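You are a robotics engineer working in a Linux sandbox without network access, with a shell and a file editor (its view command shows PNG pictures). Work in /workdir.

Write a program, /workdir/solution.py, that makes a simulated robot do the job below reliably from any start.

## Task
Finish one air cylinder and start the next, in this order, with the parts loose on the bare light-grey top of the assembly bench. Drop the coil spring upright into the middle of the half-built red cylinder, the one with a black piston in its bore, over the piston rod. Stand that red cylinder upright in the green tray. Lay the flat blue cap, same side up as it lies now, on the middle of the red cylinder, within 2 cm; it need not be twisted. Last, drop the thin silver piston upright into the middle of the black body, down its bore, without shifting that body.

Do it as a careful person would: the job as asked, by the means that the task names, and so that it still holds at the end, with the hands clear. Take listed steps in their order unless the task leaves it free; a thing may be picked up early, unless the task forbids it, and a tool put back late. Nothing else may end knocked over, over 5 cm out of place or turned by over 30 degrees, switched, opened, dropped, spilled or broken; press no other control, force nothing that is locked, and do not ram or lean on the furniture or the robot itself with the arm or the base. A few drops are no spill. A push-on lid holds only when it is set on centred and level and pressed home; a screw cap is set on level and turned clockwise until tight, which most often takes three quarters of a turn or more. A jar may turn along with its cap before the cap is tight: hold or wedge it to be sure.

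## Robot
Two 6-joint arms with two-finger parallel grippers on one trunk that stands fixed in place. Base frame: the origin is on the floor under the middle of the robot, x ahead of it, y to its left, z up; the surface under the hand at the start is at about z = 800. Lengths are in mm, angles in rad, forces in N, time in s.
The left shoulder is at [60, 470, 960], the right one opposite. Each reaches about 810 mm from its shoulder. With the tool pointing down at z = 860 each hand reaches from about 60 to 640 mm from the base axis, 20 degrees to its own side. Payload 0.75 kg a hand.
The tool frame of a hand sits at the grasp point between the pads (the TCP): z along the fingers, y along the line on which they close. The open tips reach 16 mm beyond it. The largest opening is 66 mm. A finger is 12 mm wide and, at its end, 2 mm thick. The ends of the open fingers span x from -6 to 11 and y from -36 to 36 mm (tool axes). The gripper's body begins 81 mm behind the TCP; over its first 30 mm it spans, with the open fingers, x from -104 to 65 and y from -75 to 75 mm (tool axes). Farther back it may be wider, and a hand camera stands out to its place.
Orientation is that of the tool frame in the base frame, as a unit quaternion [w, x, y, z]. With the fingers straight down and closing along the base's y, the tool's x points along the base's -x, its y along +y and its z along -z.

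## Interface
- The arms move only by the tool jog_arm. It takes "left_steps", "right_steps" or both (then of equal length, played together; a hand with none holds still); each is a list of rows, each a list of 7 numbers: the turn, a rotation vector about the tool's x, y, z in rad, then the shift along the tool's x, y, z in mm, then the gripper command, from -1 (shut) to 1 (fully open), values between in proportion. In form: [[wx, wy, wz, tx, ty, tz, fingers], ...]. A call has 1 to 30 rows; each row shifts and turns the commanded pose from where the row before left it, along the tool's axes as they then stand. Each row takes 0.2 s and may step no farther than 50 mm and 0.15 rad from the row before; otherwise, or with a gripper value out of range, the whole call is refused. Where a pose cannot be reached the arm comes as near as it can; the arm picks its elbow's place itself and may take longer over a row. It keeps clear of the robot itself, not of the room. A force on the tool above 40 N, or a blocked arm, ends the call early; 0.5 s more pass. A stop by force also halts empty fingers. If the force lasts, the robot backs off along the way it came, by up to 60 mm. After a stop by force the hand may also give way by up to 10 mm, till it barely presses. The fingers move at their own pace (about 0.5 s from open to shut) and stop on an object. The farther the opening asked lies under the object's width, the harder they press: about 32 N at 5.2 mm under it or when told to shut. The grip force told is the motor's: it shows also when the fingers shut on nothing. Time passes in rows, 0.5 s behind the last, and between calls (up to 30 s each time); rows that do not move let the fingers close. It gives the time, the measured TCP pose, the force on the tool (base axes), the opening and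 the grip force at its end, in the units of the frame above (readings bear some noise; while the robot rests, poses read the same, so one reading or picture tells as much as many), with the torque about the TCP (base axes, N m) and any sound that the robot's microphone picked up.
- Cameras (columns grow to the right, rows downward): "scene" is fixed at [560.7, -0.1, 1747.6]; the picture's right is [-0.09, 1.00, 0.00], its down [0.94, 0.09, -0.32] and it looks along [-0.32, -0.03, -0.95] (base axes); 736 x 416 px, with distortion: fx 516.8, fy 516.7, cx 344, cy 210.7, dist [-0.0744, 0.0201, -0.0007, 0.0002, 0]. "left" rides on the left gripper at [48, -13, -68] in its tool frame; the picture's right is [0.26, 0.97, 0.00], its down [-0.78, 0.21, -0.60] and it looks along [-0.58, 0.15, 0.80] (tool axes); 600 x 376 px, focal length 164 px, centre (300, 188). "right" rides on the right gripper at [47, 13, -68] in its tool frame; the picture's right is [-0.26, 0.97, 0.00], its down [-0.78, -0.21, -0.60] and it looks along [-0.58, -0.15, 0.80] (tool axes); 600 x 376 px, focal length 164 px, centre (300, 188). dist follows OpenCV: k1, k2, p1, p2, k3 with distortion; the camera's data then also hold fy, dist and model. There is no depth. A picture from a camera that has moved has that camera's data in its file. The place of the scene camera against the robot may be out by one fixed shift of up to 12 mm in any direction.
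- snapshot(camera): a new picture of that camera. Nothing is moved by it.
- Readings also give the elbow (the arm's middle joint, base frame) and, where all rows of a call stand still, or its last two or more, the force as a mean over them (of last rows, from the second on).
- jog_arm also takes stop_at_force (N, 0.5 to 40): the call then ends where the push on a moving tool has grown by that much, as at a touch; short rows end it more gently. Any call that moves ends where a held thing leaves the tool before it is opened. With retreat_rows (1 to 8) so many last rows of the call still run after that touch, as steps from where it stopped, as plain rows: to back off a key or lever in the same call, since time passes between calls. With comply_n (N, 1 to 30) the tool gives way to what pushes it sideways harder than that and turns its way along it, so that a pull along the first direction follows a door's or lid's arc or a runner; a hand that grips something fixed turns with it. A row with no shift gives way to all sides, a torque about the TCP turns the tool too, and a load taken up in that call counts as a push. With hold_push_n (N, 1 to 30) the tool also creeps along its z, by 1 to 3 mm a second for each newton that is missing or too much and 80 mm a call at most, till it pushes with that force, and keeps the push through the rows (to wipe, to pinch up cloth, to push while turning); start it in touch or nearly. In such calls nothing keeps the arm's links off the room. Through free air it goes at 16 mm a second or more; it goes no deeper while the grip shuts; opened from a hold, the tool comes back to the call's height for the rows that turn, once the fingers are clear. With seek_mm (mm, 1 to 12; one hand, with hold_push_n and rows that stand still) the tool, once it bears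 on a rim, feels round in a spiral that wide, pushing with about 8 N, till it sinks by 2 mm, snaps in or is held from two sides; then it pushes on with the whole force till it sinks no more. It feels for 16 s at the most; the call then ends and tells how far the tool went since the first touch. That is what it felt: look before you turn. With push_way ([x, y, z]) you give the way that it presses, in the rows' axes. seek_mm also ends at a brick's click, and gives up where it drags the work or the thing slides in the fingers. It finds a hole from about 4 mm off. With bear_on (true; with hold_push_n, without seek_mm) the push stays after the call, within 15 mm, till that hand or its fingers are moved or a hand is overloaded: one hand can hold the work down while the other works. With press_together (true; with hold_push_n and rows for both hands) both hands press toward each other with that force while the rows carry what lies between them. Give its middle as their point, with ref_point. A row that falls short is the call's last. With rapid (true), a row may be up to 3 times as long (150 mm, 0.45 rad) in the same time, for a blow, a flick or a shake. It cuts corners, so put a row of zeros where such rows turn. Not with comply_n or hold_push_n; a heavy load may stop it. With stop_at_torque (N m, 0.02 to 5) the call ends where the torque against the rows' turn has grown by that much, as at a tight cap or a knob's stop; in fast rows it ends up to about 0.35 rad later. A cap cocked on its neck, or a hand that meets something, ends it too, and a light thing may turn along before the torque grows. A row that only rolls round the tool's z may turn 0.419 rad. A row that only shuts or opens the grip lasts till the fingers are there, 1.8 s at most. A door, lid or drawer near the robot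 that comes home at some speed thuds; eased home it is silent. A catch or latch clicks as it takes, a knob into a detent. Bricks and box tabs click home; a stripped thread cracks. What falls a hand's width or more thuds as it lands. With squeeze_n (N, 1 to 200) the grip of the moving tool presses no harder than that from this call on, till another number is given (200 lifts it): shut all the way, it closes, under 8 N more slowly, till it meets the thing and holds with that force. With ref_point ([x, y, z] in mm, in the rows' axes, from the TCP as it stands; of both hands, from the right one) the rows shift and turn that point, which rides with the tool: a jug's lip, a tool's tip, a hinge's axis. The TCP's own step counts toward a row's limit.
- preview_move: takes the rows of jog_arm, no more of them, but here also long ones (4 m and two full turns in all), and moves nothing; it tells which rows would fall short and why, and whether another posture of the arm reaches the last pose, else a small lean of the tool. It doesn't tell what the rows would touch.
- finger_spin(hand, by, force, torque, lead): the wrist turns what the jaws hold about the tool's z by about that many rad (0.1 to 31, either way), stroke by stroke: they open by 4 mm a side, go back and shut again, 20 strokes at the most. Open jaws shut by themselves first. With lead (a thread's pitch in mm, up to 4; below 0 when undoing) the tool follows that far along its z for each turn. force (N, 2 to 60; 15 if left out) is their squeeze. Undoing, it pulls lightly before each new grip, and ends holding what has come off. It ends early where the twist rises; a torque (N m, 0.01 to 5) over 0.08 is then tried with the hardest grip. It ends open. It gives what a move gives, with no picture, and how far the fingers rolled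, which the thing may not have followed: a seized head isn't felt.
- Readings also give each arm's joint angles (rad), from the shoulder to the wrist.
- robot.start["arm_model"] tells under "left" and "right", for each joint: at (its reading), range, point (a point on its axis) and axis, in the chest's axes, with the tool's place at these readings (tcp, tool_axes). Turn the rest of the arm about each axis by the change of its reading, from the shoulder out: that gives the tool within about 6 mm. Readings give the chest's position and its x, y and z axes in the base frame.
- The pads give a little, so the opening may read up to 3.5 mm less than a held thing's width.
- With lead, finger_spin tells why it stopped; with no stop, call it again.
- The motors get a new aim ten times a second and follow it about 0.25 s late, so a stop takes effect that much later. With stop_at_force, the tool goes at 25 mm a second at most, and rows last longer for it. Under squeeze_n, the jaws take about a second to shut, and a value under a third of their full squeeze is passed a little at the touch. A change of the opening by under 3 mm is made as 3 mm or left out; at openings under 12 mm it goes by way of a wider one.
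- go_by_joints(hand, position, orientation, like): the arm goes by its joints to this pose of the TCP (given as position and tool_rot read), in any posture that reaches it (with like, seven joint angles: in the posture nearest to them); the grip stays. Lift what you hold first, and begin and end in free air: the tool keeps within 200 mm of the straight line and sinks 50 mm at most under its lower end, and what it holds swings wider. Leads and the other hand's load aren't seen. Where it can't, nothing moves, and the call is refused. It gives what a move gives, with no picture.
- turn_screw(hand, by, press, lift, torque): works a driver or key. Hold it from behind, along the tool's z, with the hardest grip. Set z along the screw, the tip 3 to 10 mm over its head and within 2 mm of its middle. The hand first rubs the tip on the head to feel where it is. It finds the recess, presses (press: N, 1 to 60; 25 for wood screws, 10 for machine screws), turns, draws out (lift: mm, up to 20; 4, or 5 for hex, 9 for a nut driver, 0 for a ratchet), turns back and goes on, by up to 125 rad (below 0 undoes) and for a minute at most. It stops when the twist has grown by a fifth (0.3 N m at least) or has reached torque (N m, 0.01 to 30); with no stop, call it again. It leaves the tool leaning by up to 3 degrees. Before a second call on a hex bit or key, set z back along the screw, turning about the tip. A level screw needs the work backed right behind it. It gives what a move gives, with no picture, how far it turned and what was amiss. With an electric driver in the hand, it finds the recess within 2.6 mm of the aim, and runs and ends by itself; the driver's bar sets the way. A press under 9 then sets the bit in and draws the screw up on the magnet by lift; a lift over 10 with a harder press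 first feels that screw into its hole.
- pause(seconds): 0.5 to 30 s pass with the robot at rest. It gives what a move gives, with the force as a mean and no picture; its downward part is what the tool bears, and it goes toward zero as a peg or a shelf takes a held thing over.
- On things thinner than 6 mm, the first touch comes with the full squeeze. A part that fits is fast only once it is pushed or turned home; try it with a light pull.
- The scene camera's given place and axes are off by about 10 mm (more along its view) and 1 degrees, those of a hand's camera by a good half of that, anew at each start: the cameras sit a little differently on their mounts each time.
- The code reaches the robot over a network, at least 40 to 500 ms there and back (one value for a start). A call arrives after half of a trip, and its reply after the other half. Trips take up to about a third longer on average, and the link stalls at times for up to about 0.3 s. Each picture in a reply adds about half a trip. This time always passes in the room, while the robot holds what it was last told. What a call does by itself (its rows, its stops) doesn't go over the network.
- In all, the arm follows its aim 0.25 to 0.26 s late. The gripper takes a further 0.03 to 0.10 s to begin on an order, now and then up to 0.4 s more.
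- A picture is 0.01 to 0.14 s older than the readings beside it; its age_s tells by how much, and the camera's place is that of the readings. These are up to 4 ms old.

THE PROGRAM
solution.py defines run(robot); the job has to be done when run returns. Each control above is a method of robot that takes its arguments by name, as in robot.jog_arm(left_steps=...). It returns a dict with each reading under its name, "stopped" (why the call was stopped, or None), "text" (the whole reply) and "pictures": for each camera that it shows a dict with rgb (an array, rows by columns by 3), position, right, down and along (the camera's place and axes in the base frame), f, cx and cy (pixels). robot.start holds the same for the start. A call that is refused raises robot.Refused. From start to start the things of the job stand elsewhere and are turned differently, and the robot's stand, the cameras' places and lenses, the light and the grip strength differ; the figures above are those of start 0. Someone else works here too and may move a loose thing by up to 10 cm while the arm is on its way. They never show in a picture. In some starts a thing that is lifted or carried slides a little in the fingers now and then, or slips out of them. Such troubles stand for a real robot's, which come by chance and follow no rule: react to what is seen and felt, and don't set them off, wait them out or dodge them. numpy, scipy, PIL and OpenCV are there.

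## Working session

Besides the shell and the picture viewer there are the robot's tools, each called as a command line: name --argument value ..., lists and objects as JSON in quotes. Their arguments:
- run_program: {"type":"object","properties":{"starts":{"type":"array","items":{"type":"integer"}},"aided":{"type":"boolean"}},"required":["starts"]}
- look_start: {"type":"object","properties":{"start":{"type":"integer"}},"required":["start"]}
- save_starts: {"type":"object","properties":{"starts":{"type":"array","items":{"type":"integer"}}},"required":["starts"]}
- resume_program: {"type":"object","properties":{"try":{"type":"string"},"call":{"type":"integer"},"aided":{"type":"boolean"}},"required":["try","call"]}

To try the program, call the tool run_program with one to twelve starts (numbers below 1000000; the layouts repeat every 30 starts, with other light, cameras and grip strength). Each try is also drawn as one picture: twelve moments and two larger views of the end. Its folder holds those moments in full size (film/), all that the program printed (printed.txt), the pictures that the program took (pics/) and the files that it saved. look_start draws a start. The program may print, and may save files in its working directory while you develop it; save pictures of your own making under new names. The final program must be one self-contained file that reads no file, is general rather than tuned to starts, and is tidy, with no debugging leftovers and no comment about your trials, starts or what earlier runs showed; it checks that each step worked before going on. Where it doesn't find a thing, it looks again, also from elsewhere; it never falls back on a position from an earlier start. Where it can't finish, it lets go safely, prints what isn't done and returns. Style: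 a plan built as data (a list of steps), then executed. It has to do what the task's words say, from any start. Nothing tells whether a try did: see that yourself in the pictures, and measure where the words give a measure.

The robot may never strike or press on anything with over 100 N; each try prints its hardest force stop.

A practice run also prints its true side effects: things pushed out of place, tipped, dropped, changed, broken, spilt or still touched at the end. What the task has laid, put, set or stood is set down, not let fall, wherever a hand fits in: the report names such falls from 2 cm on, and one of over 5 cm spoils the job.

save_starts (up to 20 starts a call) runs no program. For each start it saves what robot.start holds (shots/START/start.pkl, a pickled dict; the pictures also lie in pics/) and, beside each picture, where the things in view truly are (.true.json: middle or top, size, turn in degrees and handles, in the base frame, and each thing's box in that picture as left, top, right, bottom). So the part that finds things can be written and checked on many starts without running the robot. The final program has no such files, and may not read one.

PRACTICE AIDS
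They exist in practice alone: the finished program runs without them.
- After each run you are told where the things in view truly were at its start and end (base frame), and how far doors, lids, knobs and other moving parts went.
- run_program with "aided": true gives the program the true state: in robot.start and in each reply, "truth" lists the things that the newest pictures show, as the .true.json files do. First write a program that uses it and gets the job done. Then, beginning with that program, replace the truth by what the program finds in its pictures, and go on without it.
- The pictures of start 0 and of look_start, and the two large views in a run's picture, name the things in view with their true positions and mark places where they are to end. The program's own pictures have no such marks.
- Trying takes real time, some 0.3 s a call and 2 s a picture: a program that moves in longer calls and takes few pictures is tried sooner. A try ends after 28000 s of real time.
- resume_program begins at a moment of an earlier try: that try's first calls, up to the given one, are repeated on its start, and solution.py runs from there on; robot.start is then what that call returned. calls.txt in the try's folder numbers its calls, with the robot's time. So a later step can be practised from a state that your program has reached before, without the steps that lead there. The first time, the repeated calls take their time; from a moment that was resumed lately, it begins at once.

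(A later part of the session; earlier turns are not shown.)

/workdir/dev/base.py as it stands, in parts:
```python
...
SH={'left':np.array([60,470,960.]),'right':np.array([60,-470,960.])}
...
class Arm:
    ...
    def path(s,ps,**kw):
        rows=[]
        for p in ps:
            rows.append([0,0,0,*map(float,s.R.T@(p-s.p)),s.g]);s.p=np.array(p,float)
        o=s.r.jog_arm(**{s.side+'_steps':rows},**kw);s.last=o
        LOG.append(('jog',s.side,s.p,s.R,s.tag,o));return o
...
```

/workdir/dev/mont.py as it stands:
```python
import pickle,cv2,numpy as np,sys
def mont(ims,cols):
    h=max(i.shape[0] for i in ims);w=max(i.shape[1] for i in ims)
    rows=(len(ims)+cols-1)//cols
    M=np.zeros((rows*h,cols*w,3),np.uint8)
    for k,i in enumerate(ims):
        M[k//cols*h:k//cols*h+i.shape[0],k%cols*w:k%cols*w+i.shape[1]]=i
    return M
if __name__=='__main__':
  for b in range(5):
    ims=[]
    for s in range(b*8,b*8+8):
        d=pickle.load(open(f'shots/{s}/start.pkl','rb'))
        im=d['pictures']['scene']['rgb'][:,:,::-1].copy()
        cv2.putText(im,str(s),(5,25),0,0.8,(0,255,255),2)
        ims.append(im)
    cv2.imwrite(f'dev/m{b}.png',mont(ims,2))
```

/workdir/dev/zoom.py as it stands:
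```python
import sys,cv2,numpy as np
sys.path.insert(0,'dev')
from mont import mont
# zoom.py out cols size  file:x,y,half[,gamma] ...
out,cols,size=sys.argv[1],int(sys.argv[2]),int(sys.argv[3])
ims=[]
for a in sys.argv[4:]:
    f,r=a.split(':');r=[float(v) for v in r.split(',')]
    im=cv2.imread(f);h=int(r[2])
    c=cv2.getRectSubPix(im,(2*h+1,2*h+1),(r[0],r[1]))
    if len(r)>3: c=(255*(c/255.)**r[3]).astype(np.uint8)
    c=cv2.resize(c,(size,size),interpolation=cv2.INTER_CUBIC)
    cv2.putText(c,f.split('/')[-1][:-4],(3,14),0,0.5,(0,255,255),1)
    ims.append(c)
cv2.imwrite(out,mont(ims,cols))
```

```bash
cd /workdir && cat > dev/reach.py <<'E'
import json,pickle,glob,numpy as np
from base import *
def truth(s):
    T={}
    for f in glob.glob(f'/workdir/shots/{s}/pics/*.true.json'):
        for t in json.load(open(f))['things']:
            if 'centre' in t: T[t['name']]=t
    return T
N=dict(spring='coil spring',red='half-built cylinder',cap='dispensed cylinder cap',piston='thin piston',black='narrow-bore cylinder body',tray='finished tray')
def lean(r,z=840,W=580):
    for a in range(0,80):
        t=np.radians(a)
        if np.hypot(r-216*np.sin(t),z+216*np.cos(t)-960)<W: return a
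    return 99
if __name__=='__main__':
  for s in range(30):
    T=truth(s);T.update(truth(s+30) if s<10 else {});P={k:np.array(T[v]['centre'][:2]) for k,v in N.items()}
    out=[]
    for a,b in [('spring','red'),('red','tray'),('cap','tray'),('piston','black')]:
        d={sd[0]:[np.linalg.norm(P[x]-SH[sd][:2]) for x in (a,b)] for sd in SH}
        k=min(d,key=lambda k:max(d[k]))
        out.append(f"{k} {d[k][0]:.0f} {d[k][1]:.0f} ({lean(max(d[k])):2d})")
    print(s,' | '.join(out),'tray',P['tray'],T[N['tray']]['yaw'],'lever',T.get('gauge lever',{}).get('handles'),'plug',T.get('right signal plug',{}).get('centre'))
E
python3 dev/reach.py
```

```text
0 l 609 590 (10) | r 665 463 (25) | r 554 463 ( 0) | l 344 510 ( 0) tray [ 448. -218.] 133.0 lever [[645.0, -323.0, 940.0]] plug [707.0, -38.0, 851.0]
1 l 558 502 ( 0) | l 502 586 ( 4) | l 397 586 ( 4) | l 321 376 ( 0) tray [437.  22.] -3.0 lever None plug [707.0, 12.0, 851.0]
2 r 557 517 ( 0) | r 517 465 ( 0) | r 497 465 ( 0) | r 596 634 (17) tray [ 525. -468.] -108.0 lever [[645.0, -372.0, 940.0]] plug [707.0, -88.0, 851.0]
3 l 447 451 ( 0) | l 451 624 (14) | l 393 624 (14) | l 404 342 ( 0) tray [432. -31.] -2.0 lever [[595.0, -273.0, 940.0]] plug [657.0, 12.0, 851.0]
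4 l 384 447 ( 0) | l 447 605 ( 9) | l 317 605 ( 9) | l 177 301 ( 0) tray [417. -19.] 18.0 lever [[595.0, -273.0, 940.0]] plug [657.0, 12.0, 851.0]
5 l 506 577 ( 2) | r 538 416 ( 0) | r 413 416 ( 0) | l 565 485 ( 0) tray [ 455. -339.] 23.0 lever [[645.0, -323.0, 940.0]] plug [707.0, -38.0, 851.0]
6 r 457 516 ( 0) | r 516 433 ( 0) | r 287 433 ( 0) | l 681 629 (30) tray [ 464. -314.] -119.0 lever [[645.0, -372.0, 940.0]] plug [707.0, -88.0, 851.0]
7 l 556 657 (23) | r 623 465 (14) | r 386 465 ( 0) | l 543 487 ( 0) tray [ 489. -290.] -115.0 lever [[695.0, -323.0, 940.0]] plug None
8 r 633 585 (17) | r 585 473 ( 4) | r 455 473 ( 0) | l 412 512 ( 0) tray [ 470. -234.] 42.0 lever None plug [707.0, -238.0, 851.0]
9 l 570 677 (28) | r 646 510 (20) | r 527 510 ( 0) | l 642 498 (19) tray [ 540. -297.] 162.0 lever [[695.0, -273.0, 940.0]] plug None
10 r 601 588 ( 8) | r 588 530 ( 5) | r 459 530 ( 0) | l 427 517 ( 0) tray [ 548. -263.] -88.0 lever None plug [707.0, -38.0, 851.0]
11 l 554 567 ( 0) | r 691 529 (33) | r 657 529 (23) | l 368 502 ( 0) tray [ 496. -171.] -61.0 lever [[645.0, -323.0, 940.0]] plug [707.0, -38.0, 851.0]
12 r 582 526 ( 3) | r 526 442 ( 0) | r 380 442 ( 0) | l 432 460 ( 0) tray [ 470. -304.] 106.0 lever [[645.0, -323.0, 940.0]] plug [707.0, -38.0, 851.0]
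13 l 693 644 (33) | r 678 617 (29) | r 531 617 (12) | l 437 459 ( 0) tray [ 590. -155.] -90.0 lever [[695.0, -323.0, 940.0]] plug None
14 l 464 569 ( 0) | l 569 684 (30) | r 448 525 ( 0) | l 432 484 ( 0) tray [ 435. -102.] -97.0 lever None plug [707.0, -88.0, 851.0]
15 r 499 464 ( 0) | r 464 518 ( 0) | r 288 518 ( 0) | r 502 697 (34) tray [ 578. -483.] 68.0 lever [[645.0, -373.0, 940.0]] plug [707.0, -88.0, 851.0]
16 l 547 620 (13) | r 705 543 (37) | r 545 543 ( 0) | l 550 500 ( 0) tray [ 516. -176.] 180.0 lever [[695.0, -372.0, 940.0]] plug None
17 l 624 569 (14) | r 530 348 ( 0) | r 540 348 ( 0) | l 493 444 ( 0) tray [ 345. -271.] -76.0 lever None plug None
18 l 571 603 ( 9) | r 725 520 (43) | r 546 520 ( 0) | l 528 526 ( 0) tray [ 497. -189.] 135.0 lever [[695.0, -323.0, 940.0]] plug [757.0, -38.0, 851.0]
19 r 622 564 (14) | r 564 508 ( 0) | r 491 508 ( 0) | l 502 476 ( 0) tray [ 565. -413.] -91.0 lever [[645.0, -322.0, 940.0]] plug [707.0, -38.0, 851.0]
20 l 532 621 (13) | r 633 471 (17) | r 574 471 ( 1) | l 487 592 ( 6) tray [ 471. -240.] 87.0 lever [[645.0, -223.0, 940.0]] plug [707.0, 62.0, 851.0]
21 r 670 602 (26) | r 602 480 ( 9) | r 488 480 ( 0) | l 618 683 (30) tray [ 526. -356.] -158.0 lever [[695.0, -272.0, 940.0]] plug None
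22 l 573 611 (11) | r 575 417 ( 1) | r 386 417 ( 0) | l 468 371 ( 0) tray [ 438. -293.] 94.0 lever [[645.0, -322.0, 940.0]] plug [707.0, -38.0, 851.0]
23 r 590 557 ( 5) | r 557 460 ( 0) | r 377 460 ( 0) | l 495 559 ( 0) tray [ 511. -378.] 176.0 lever [[645.0, -323.0, 940.0]] plug [707.0, -38.0, 851.0]
24 l 663 591 (25) | r 553 458 ( 0) | r 357 458 ( 0) | l 483 517 ( 0) tray [ 483. -295.] 30.0 lever None plug None
25 r 493 502 ( 0) | r 502 427 ( 0) | r 263 427 ( 0) | r 607 543 (10) tray [ 485. -433.] -76.0 lever [[645.0, -373.0, 940.0]] plug [707.0, -88.0, 851.0]
26 r 554 519 ( 0) | r 519 448 ( 0) | r 373 448 ( 0) | l 645 532 (20) tray [ 507. -442.] -125.0 lever [[645.0, -323.0, 940.0]] plug [707.0, -38.0, 851.0]
27 l 615 628 (15) | r 626 447 (15) | r 518 447 ( 0) | l 569 544 ( 0) tray [ 448. -248.] 76.0 lever [[645.0, -373.0, 940.0]] plug [707.0, -88.0, 851.0]
28 l 489 564 ( 0) | l 564 753 (54) | r 655 659 (23) | l 414 587 ( 4) tray [584. -71.] -94.0 lever None plug [757.0, -38.0, 851.0]
29 r 570 541 ( 0) | r 541 415 ( 0) | r 405 415 ( 0) | l 500 580 ( 3) tray [ 471. -416.] -110.0 lever [[645.0, -323.0, 940.0]] plug None
```

```bash
cd /workdir && python3 - <<'E'
import pickle,cv2,numpy as np,sys
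sys.path.insert(0,'dev')
from mont import mont
ims=[]
for s in [35,22,4,32]:
    im=pickle.load(open(f'shots/{s}/start.pkl','rb'))['pictures']['scene']['rgb'][:,:,::-1]
    im=(255*(im/255.)**0.6).astype(np.uint8)
    ims.append(im)
cv2.imwrite('dev/a.png',mont(ims,2))
E
```

```text
(no output)
```

View /workdir/dev/a.png

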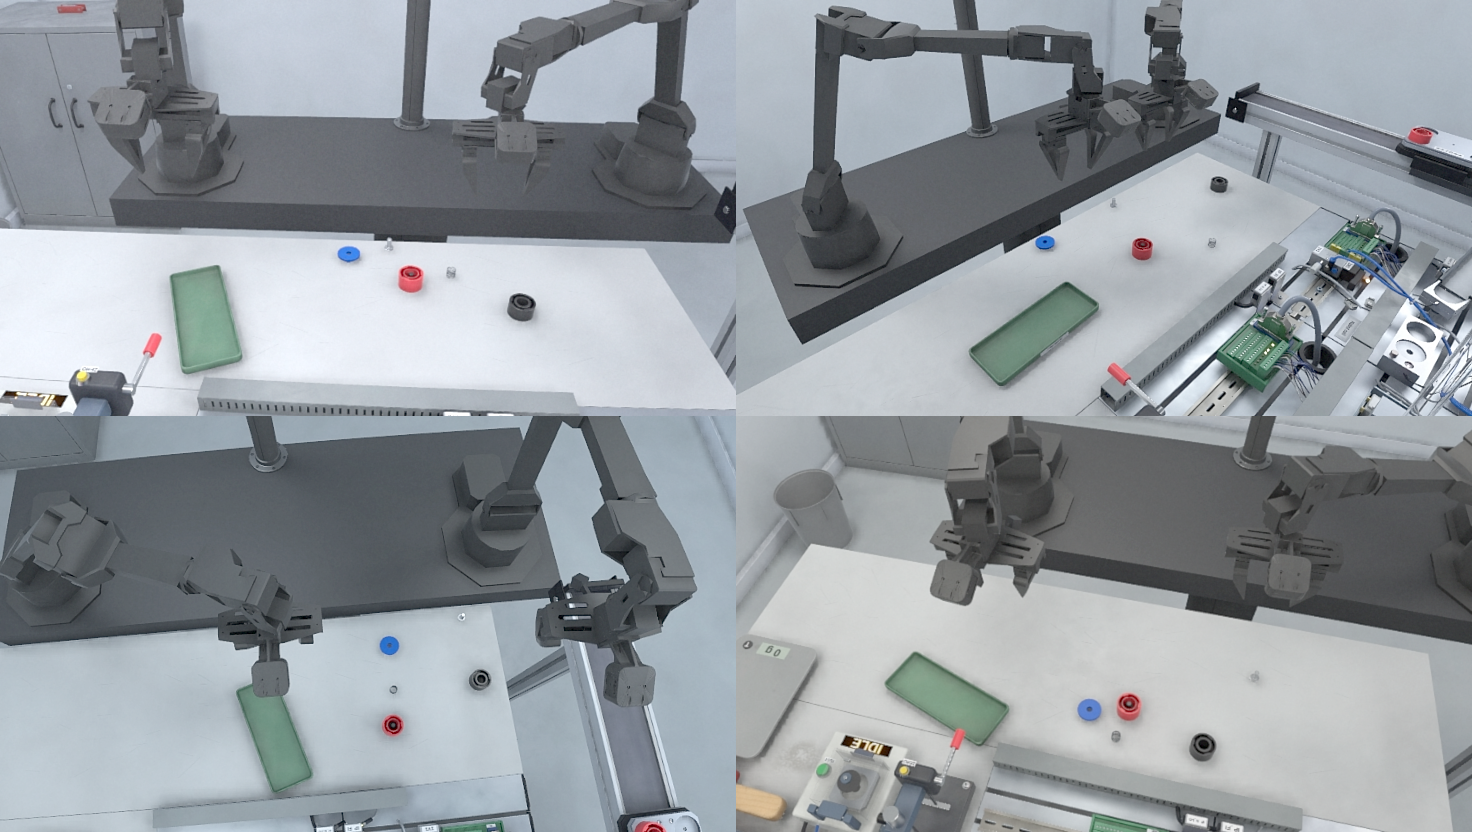

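```bash
cd /workdir && cat > dev/geo.py <<'E'
import pickle,cv2,numpy as np
from reach import truth,N
def start(s): return pickle.load(open(f'/workdir/shots/{s}/start.pkl','rb'))
def proj(c,P):
    d=(np.asarray(P,float)-c['position'])@np.array([c['right'],c['down'],c['along']]).T
    x,y=d[...,0]/d[...,2],d[...,1]/d[...,2]
    if 'dist' in c:
        k1,k2,p1,p2,k3=c['dist'];r=x*x+y*y;g=1+r*(k1+r*(k2+r*k3))
        x,y=x*g+2*p1*x*y+p2*(r+2*x*x),y*g+p1*(r+2*y*y)+2*p2*x*y
    return np.stack([c['f']*x+c['cx'],c.get('fy',c['f'])*y+c['cy']],-1)
def ray(c,uv):
    K=np.array([[c['f'],0,c['cx']],[0,c.get('fy',c['f']),c['cy']],[0,0,1]])
    x,y=cv2.undistortPoints(np.array([[uv]],float),K,np.array(c.get('dist',np.zeros(5)),float))[0,0]
    d=x*c['right']+y*c['down']+c['along'];return d/np.linalg.norm(d)
def back(c,uv,z):
    d=ray(c,uv);return c['position']+d*(z-c['position'][2])/d[2]
def tri(obs):
    A=0;b=0
    for c,uv in obs:
        d=ray(c,uv);M=np.eye(3)-np.outer(d,d);A=A+M;b=b+M@c['position']
    return np.linalg.solve(A,b)
if __name__=='__main__':
    from mont import mont
    S={s:start(s)['pictures']['scene'] for s in range(40)}
    print('platform corner',tri([(S[35],(109,198)),(S[22],(800-736,318))]))
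    print('duct end top front',tri([(S[35],(203,377)),(S[22],(1100-736,390))]),tri([(S[35],(575,394)),(S[22],(1272-736,242))]))
    print('bench corner',back(S[35],(644,249),800),back(S[22],(1201-736,154),800),back(S[22],(1319-736,206),800))
    print('conveyor corner',tri([(S[22],(1234-736,95)),(S[0],(645,233))]))
    ims=[]
    for s in [0,4,13,19,20,21,28,15]:
        X,Y=np.meshgrid(np.arange(900,100,-2.),np.arange(700,-800,-2.),indexing='ij')
        uv=proj(S[s],np.stack([X,Y,0*X+805],-1)).astype(np.float32)
        im=cv2.remap(S[s]['rgb'][:,:,::-1],uv[...,0],uv[...,1],cv2.INTER_LINEAR)
        for x in range(200,900,100): cv2.putText(im,str(x),(0,(900-x)//2),0,0.35,(0,255,255));cv2.line(im,(0,(900-x)//2),(30,(900-x)//2),(0,255,255))
        for y in range(-700,700,100): cv2.putText(im,str(y),((700-y)//2,395),0,0.35,(0,255,255));cv2.line(im,((700-y)//2,380),((700-y)//2,400),(0,255,255))
        cv2.putText(im,str(s),(5,25),0,0.8,(0,255,255),2)
        ims.append(im)
    cv2.imwrite('dev/a.png',mont(ims,2))
E
python3 dev/geo.py
```

```text
platform corner [ 226.82 -568.21  851.74]
duct end top front [ 602.47 -295.64  824.71] [609.52 162.14 830.37]
bench corner [248.9  398.93 800.  ] [300.07 381.94 800.  ] [619.01 382.93 800.  ]
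conveyor corner [290.67 486.12 935.43]
```

View /workdir/dev/a.png

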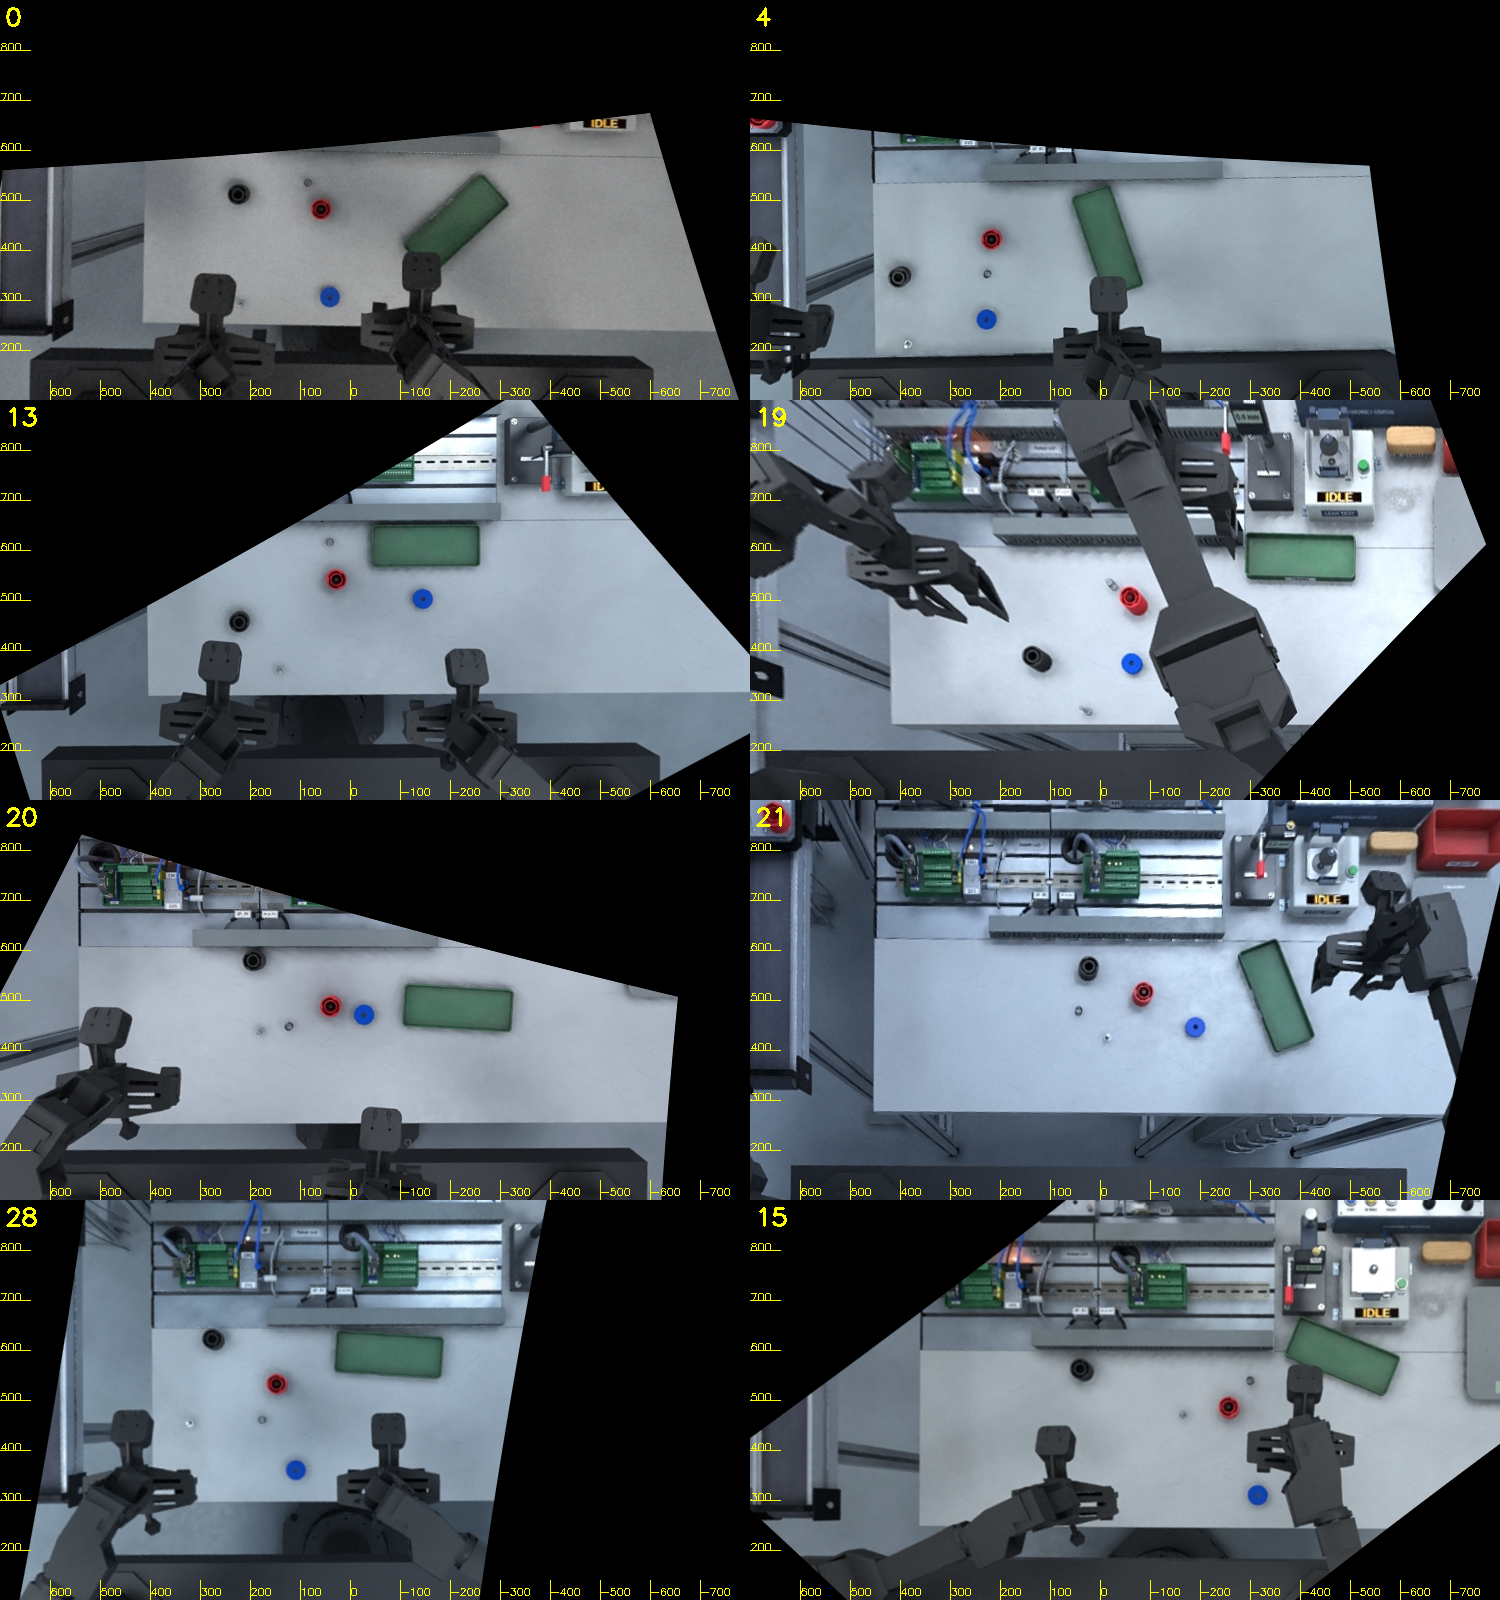

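```bash
cd /workdir && P=runs/003_start0/pics; python3 dev/zoom.py dev/a.png 3 500 $P/009_left.png:235,165,31,0.55 $P/009_left.png:372,190,31,0.55 $P/017_left.png:310,175,31,0.55 $P/021_left.png:310,175,62,0.55 $P/019_left.png:310,175,31,0.55 $P/009_left.png:300,230,125,0.55
```

```text
(no output)
```

View /workdir/dev/a.png

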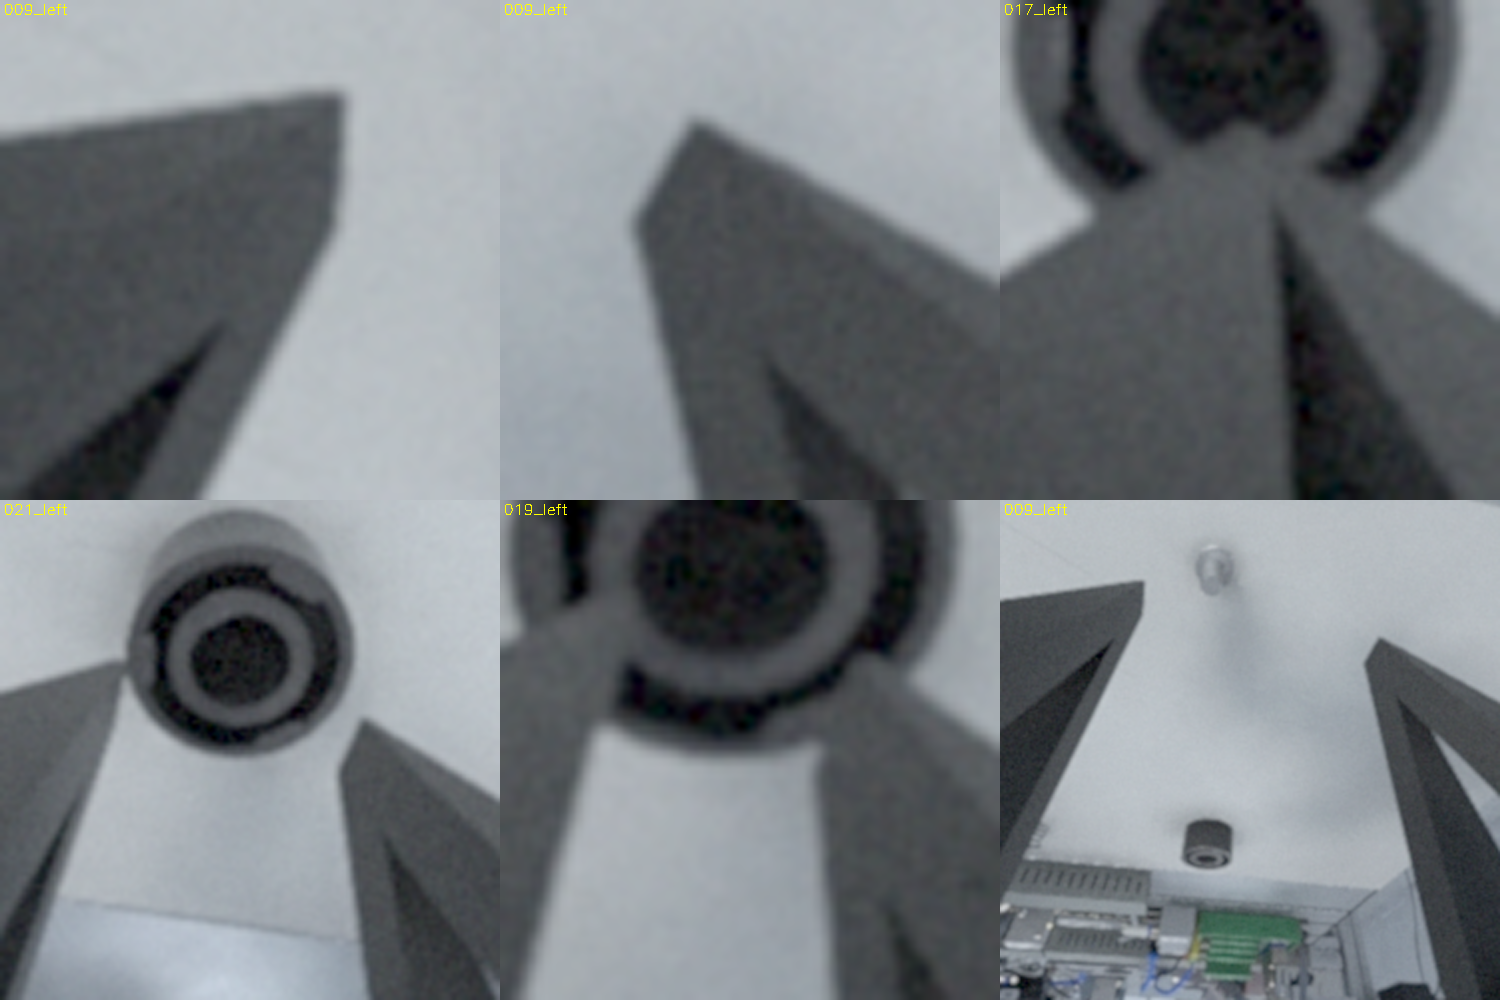

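```bash
cd /workdir && python3 - <<'E'
import numpy as np
np.set_printoptions(precision=2,suppress=True)
C=np.array([[0.2563,0.9666,0],[-0.7758,0.2057,-0.5966],[-0.5767,0.1529,0.8026]]).T
r=lambda u,v:C@[(u-299.5)/163.7,(v-187.5)/163.7,1]
for a,b in [((247,145.3),(365,173.7)),((245.8,162.5),(357.2,187))]:
    A=np.array([-r(*a),r(*b)]).T
    t,res,*_=np.linalg.lstsq(A,[0,65.9,0],rcond=None)
    print(r(*a)*t[0],r(*b)*t[1],res)
E
cat > dev/arm.py <<'E'
import numpy as np, pickle
from scipy.spatial.transform import Rotation as Rot
np.set_printoptions(precision=2,suppress=True,linewidth=170)
LOG=[]
def q2R(q): return Rot.from_quat([q[1],q[2],q[3],q[0]]).as_matrix()
def R2q(R):
    q=Rot.from_matrix(R).as_quat();return [float(q[3]),*map(float,q[:3])]
def Rz(a):
    c,s=np.cos(a),np.sin(a);return np.array([[c,-s,0],[s,c,0],[0,0,1]])
def Ry(a):
    c,s=np.cos(a),np.sin(a);return np.array([[c,0,s],[0,1,0],[-s,0,c]])
def rv(R): return Rot.from_matrix(R).as_rotvec()
DOWN=np.diag([-1.,1,-1])
SH={'left':np.array([60,470,960.]),'right':np.array([60,-470,960.])}
UP=np.hypot(59.55,300);BEND=np.arctan2(59.55,300)
def fk(side,q):
    s=-1 if side=='left' else 1
    R=Rz(s*q[0])@Ry(q[1]);p=SH[side]+R@[59.55,0,300]
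    R=R@Ry(q[2]);p=p+R@[0,0,300.]
    R=R@Rz(s*q[3])@Ry(q[4])@Rz(s*q[5])
    return p+R@[0,0,199.8],R
def ik(side,p,R):
    s=-1 if side=='left' else 1
    w=p-199.8*R[:,2]-SH[side];W=np.linalg.norm(w)
    if W>603: return None
    a=np.arctan2(w[1],w[0])
    el=np.pi-np.arccos((UP**2+300**2-W*W)/(2*UP*300))
    q1=np.arctan2(np.hypot(w[0],w[1]),w[2])-np.arccos((UP**2+W*W-300**2)/(2*UP*W))-BEND
    q2=el+BEND
    M=(Rz(a)@Ry(q1+q2)).T@R
    return np.array([s*a,q1,q2,s*np.arctan2(M[1,2],M[0,2]),np.arccos(M[2,2]),s*np.arctan2(M[2,1],-M[2,0])])
TIP=np.array([2.,0,16])
def pose(side,tip,lean,off):
    """lean: camera up; off: yaw of the lean away from radial"""
    d=np.array(tip[:2])-SH[side][:2]
    R=Rz(np.arctan2(d[1],d[0])+off)@Ry(-lean)@np.diag([1.,-1,-1])
    return np.array(tip)-R@TIP,R
class Arm:
    def __init__(s,robot,side):
        s.r=robot;s.side=side;s.g=1;s.tag=''
        s.read(robot.start);s.sync()
        s.adj=np.zeros((2,6))
    def sync(s):
        p,R=fk(s.side,s.q)
        o=s.r.go_by_joints(hand=s.side,position=[float(x) for x in p],orientation=R2q(R))
        s.qc=s.q.copy();s.read(o)
    def read(s,o):
        s.last=o
        q0=np.delete(o[s.side+'_joint angles'],2);p=np.array(o[s.side+'_position'])-np.array(o['chest position'])+[0,0,960];R=q2R(o[s.side+'_tool_rot'])
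        def e(q):
            a,B=fk(s.side,q);return np.r_[(a-p)/0.07,rv(B@R.T)/0.0008,(q-q0)/0.0005]
        r=e(q0);J=np.array([(e(q0+1e-6*d)-r)/1e-6 for d in np.eye(6)]).T
        s.q=q0-np.linalg.lstsq(J,r,rcond=None)[0]
        s.p,s.R=fk(s.side,s.q)
    def band(s,q):
        p,_=fk(s.side,q);r=np.linalg.norm((p-SH[s.side])[:2])/485
        c=np.array([0,22*r,8,0,-2,0])/1000;h=np.array([3,19*r,9,3.5,5,4])/1000
        return np.array([c-h,c+h])
    def send(s,qs,**kw):
        rows=[];p,R=fk(s.side,s.qc)
        for q in qs:
            a,B=fk(s.side,q)
            rows.append([*map(float,rv(R.T@B)),*map(float,R.T@(a-p)),s.g]);p,R=a,B
        for k in range(0,len(rows),30):
            o=s.r.jog_arm(**{s.side+'_steps':rows[k:k+30]},**kw)
            if o['stopped'] or 'reach' in o['text']: print('!!',o['text'])
        q0=s.q;s.qc=np.array(qs[-1]);s.read(o)
        LOG.append(('jog',s.side,s.tag,q0,np.array(qs),s.q,{k:v for k,v in o.items() if k!='truth'}))
    def line(s,a,b):
        for n in range(1,200):
            qs=[a+(b-a)*k/n for k in range(n+1)];F=[fk(s.side,q) for q in qs]
            if all(np.linalg.norm(x[0]-y[0])<35 and np.linalg.norm(rv(x[1].T@y[1]))<0.14 for x,y in zip(F,F[1:])): return qs[1:]
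    def step(s,goal,tol=0.0004):
        e=goal-s.q;B=s.band(goal)+s.adj;mid=B.mean(0);act=np.abs(e)>tol;k=(e<0).astype(int);j=np.arange(6)
        goal=np.where(act,goal,s.q)
        push=goal-np.where(act,B[k,j],mid)
        s.send(s.line(s.qc,push)+[push,push,goal-mid])
        miss=s.q-goal
        s.adj[k,j]+=np.where(act,0.7*np.clip(miss,-0.01,0.01),0)
    def go(s,p,R,tol=0.3,n=8):
        goal=ik(s.side,p,R);E=[]
        for i in range(n):
            s.step(goal)
            err=s.p+s.R@TIP-p-R@TIP;E.append(np.linalg.norm(err))
            if E[-1]<tol: break
        print(s.side,s.tag,goal,'err',np.array(E),'adj',(s.adj*1000).round(0).ravel(),s.last[s.side+'_force'])
    def snap(s,c=None):
        o=s.r.snapshot(camera=c or s.side);LOG.append(('snap',c or s.side,s.tag,s.q,s.last[s.side+'_gripper_width'],o));return o
E
cp dev/arm.py solution.py; cat >> solution.py <<'E'
N=dict(spring='coil spring',red='half-built cylinder',cap='dispensed cylinder cap',piston='thin piston',black='narrow-bore cylinder body',tray='finished tray')
def run(robot):
    T={}
    def upd(o): T.update({t['name']:np.array(t['centre']) for t in o['truth'] if 'centre' in t})
    upd(robot.start)
    A={s:Arm(robot,s) for s in SH}
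    OFF={'left':0.2,'right':-0.2}
    def park(a):
        y=330 if a.side=='left' else -380
        a.tag='park';a.go(*pose(a.side,[330,y,1020],0.35,OFF[a.side]),n=1)
    for a in A.values():
        a.go(np.array([*a.p[:2],1080]),a.R,n=1)
        park(a);upd(a.snap())
    upd(a.snap('scene'))
    cur=None
    for n in ['black','piston','spring','red','cap']:
        c=T[N[n]];side=min(SH,key=lambda s:np.linalg.norm(c[:2]-SH[s][:2]));a=A[side]
        if cur and cur is not a: park(cur)
        cur=a
        r=np.linalg.norm(c[:2]-SH[side][:2]);u=(c[:2]-SH[side][:2])/r
        lean=max(0.4,np.arcsin(np.clip((r-570)/216,0,1)))
        for k,(back,z) in enumerate([(60,900),(0,870),(0,845),(0,835),(30,835),(60,900)]):
            c=T[N[n]];a.tag=f'{n}{k}'
            a.go(*pose(side,[*(c[:2]-back*u),z],lean,OFF[side]),tol=0.3 if 0<k<5 else 50)
            if k<5: upd(a.snap())
    pickle.dump(LOG,open('log.pkl','wb'))
E
python3 -c "
import sys;sys.path.insert(0,'dev')
from arm import *
for side,off in [('left',0.2),('right',-0.2)]:
  for tip in [[330,330,1020],[500,200,835],[526,78,835],[282,207,835]]:
    if side=='right': tip=[tip[0],-tip[1],tip[2]]
    p,R=pose(side,tip,0.4,off);q=ik(side,p,R);print(q,fk(side,q)[0]-p,rv(fk(side,q)[1]@R.T))
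"
```

```text
[-37.99 -17.4   79.18] [-37.96  48.5   79.2 ] [0.]
[-48.   -17.31  79.1 ] [-47.7   48.59  79.28] [0.12]
[ 0.56 -0.45  2.15 -0.12  1.06 -2.83] [-0.  0.  0.] [ 0. -0. -0.]
[ 0.59  0.46  1.72 -0.17  0.58 -2.78] [ 0. -0.  0.] [-0. -0. -0.]
[ 0.73  0.74  1.21 -0.12  0.81 -2.84] [ 0. -0. -0.] [-0.  0.  0.]
[ 0.94  0.01  2.41 -0.31  0.34 -2.61] [0. 0. 0.] [0. 0. 0.]
[ 0.56 -0.45  2.15 -0.12  1.06 -2.83] [-0. -0.  0.] [-0. -0.  0.]
[ 0.59  0.46  1.72 -0.17  0.58 -2.78] [0. 0. 0.] [ 0. -0.  0.]
[ 0.73  0.74  1.21 -0.12  0.81 -2.84] [ 0.  0. -0.] [ 0.  0. -0.]
[ 0.94  0.01  2.41 -0.31  0.34 -2.61] [0. 0. 0.] [-0.  0. -0.]
```

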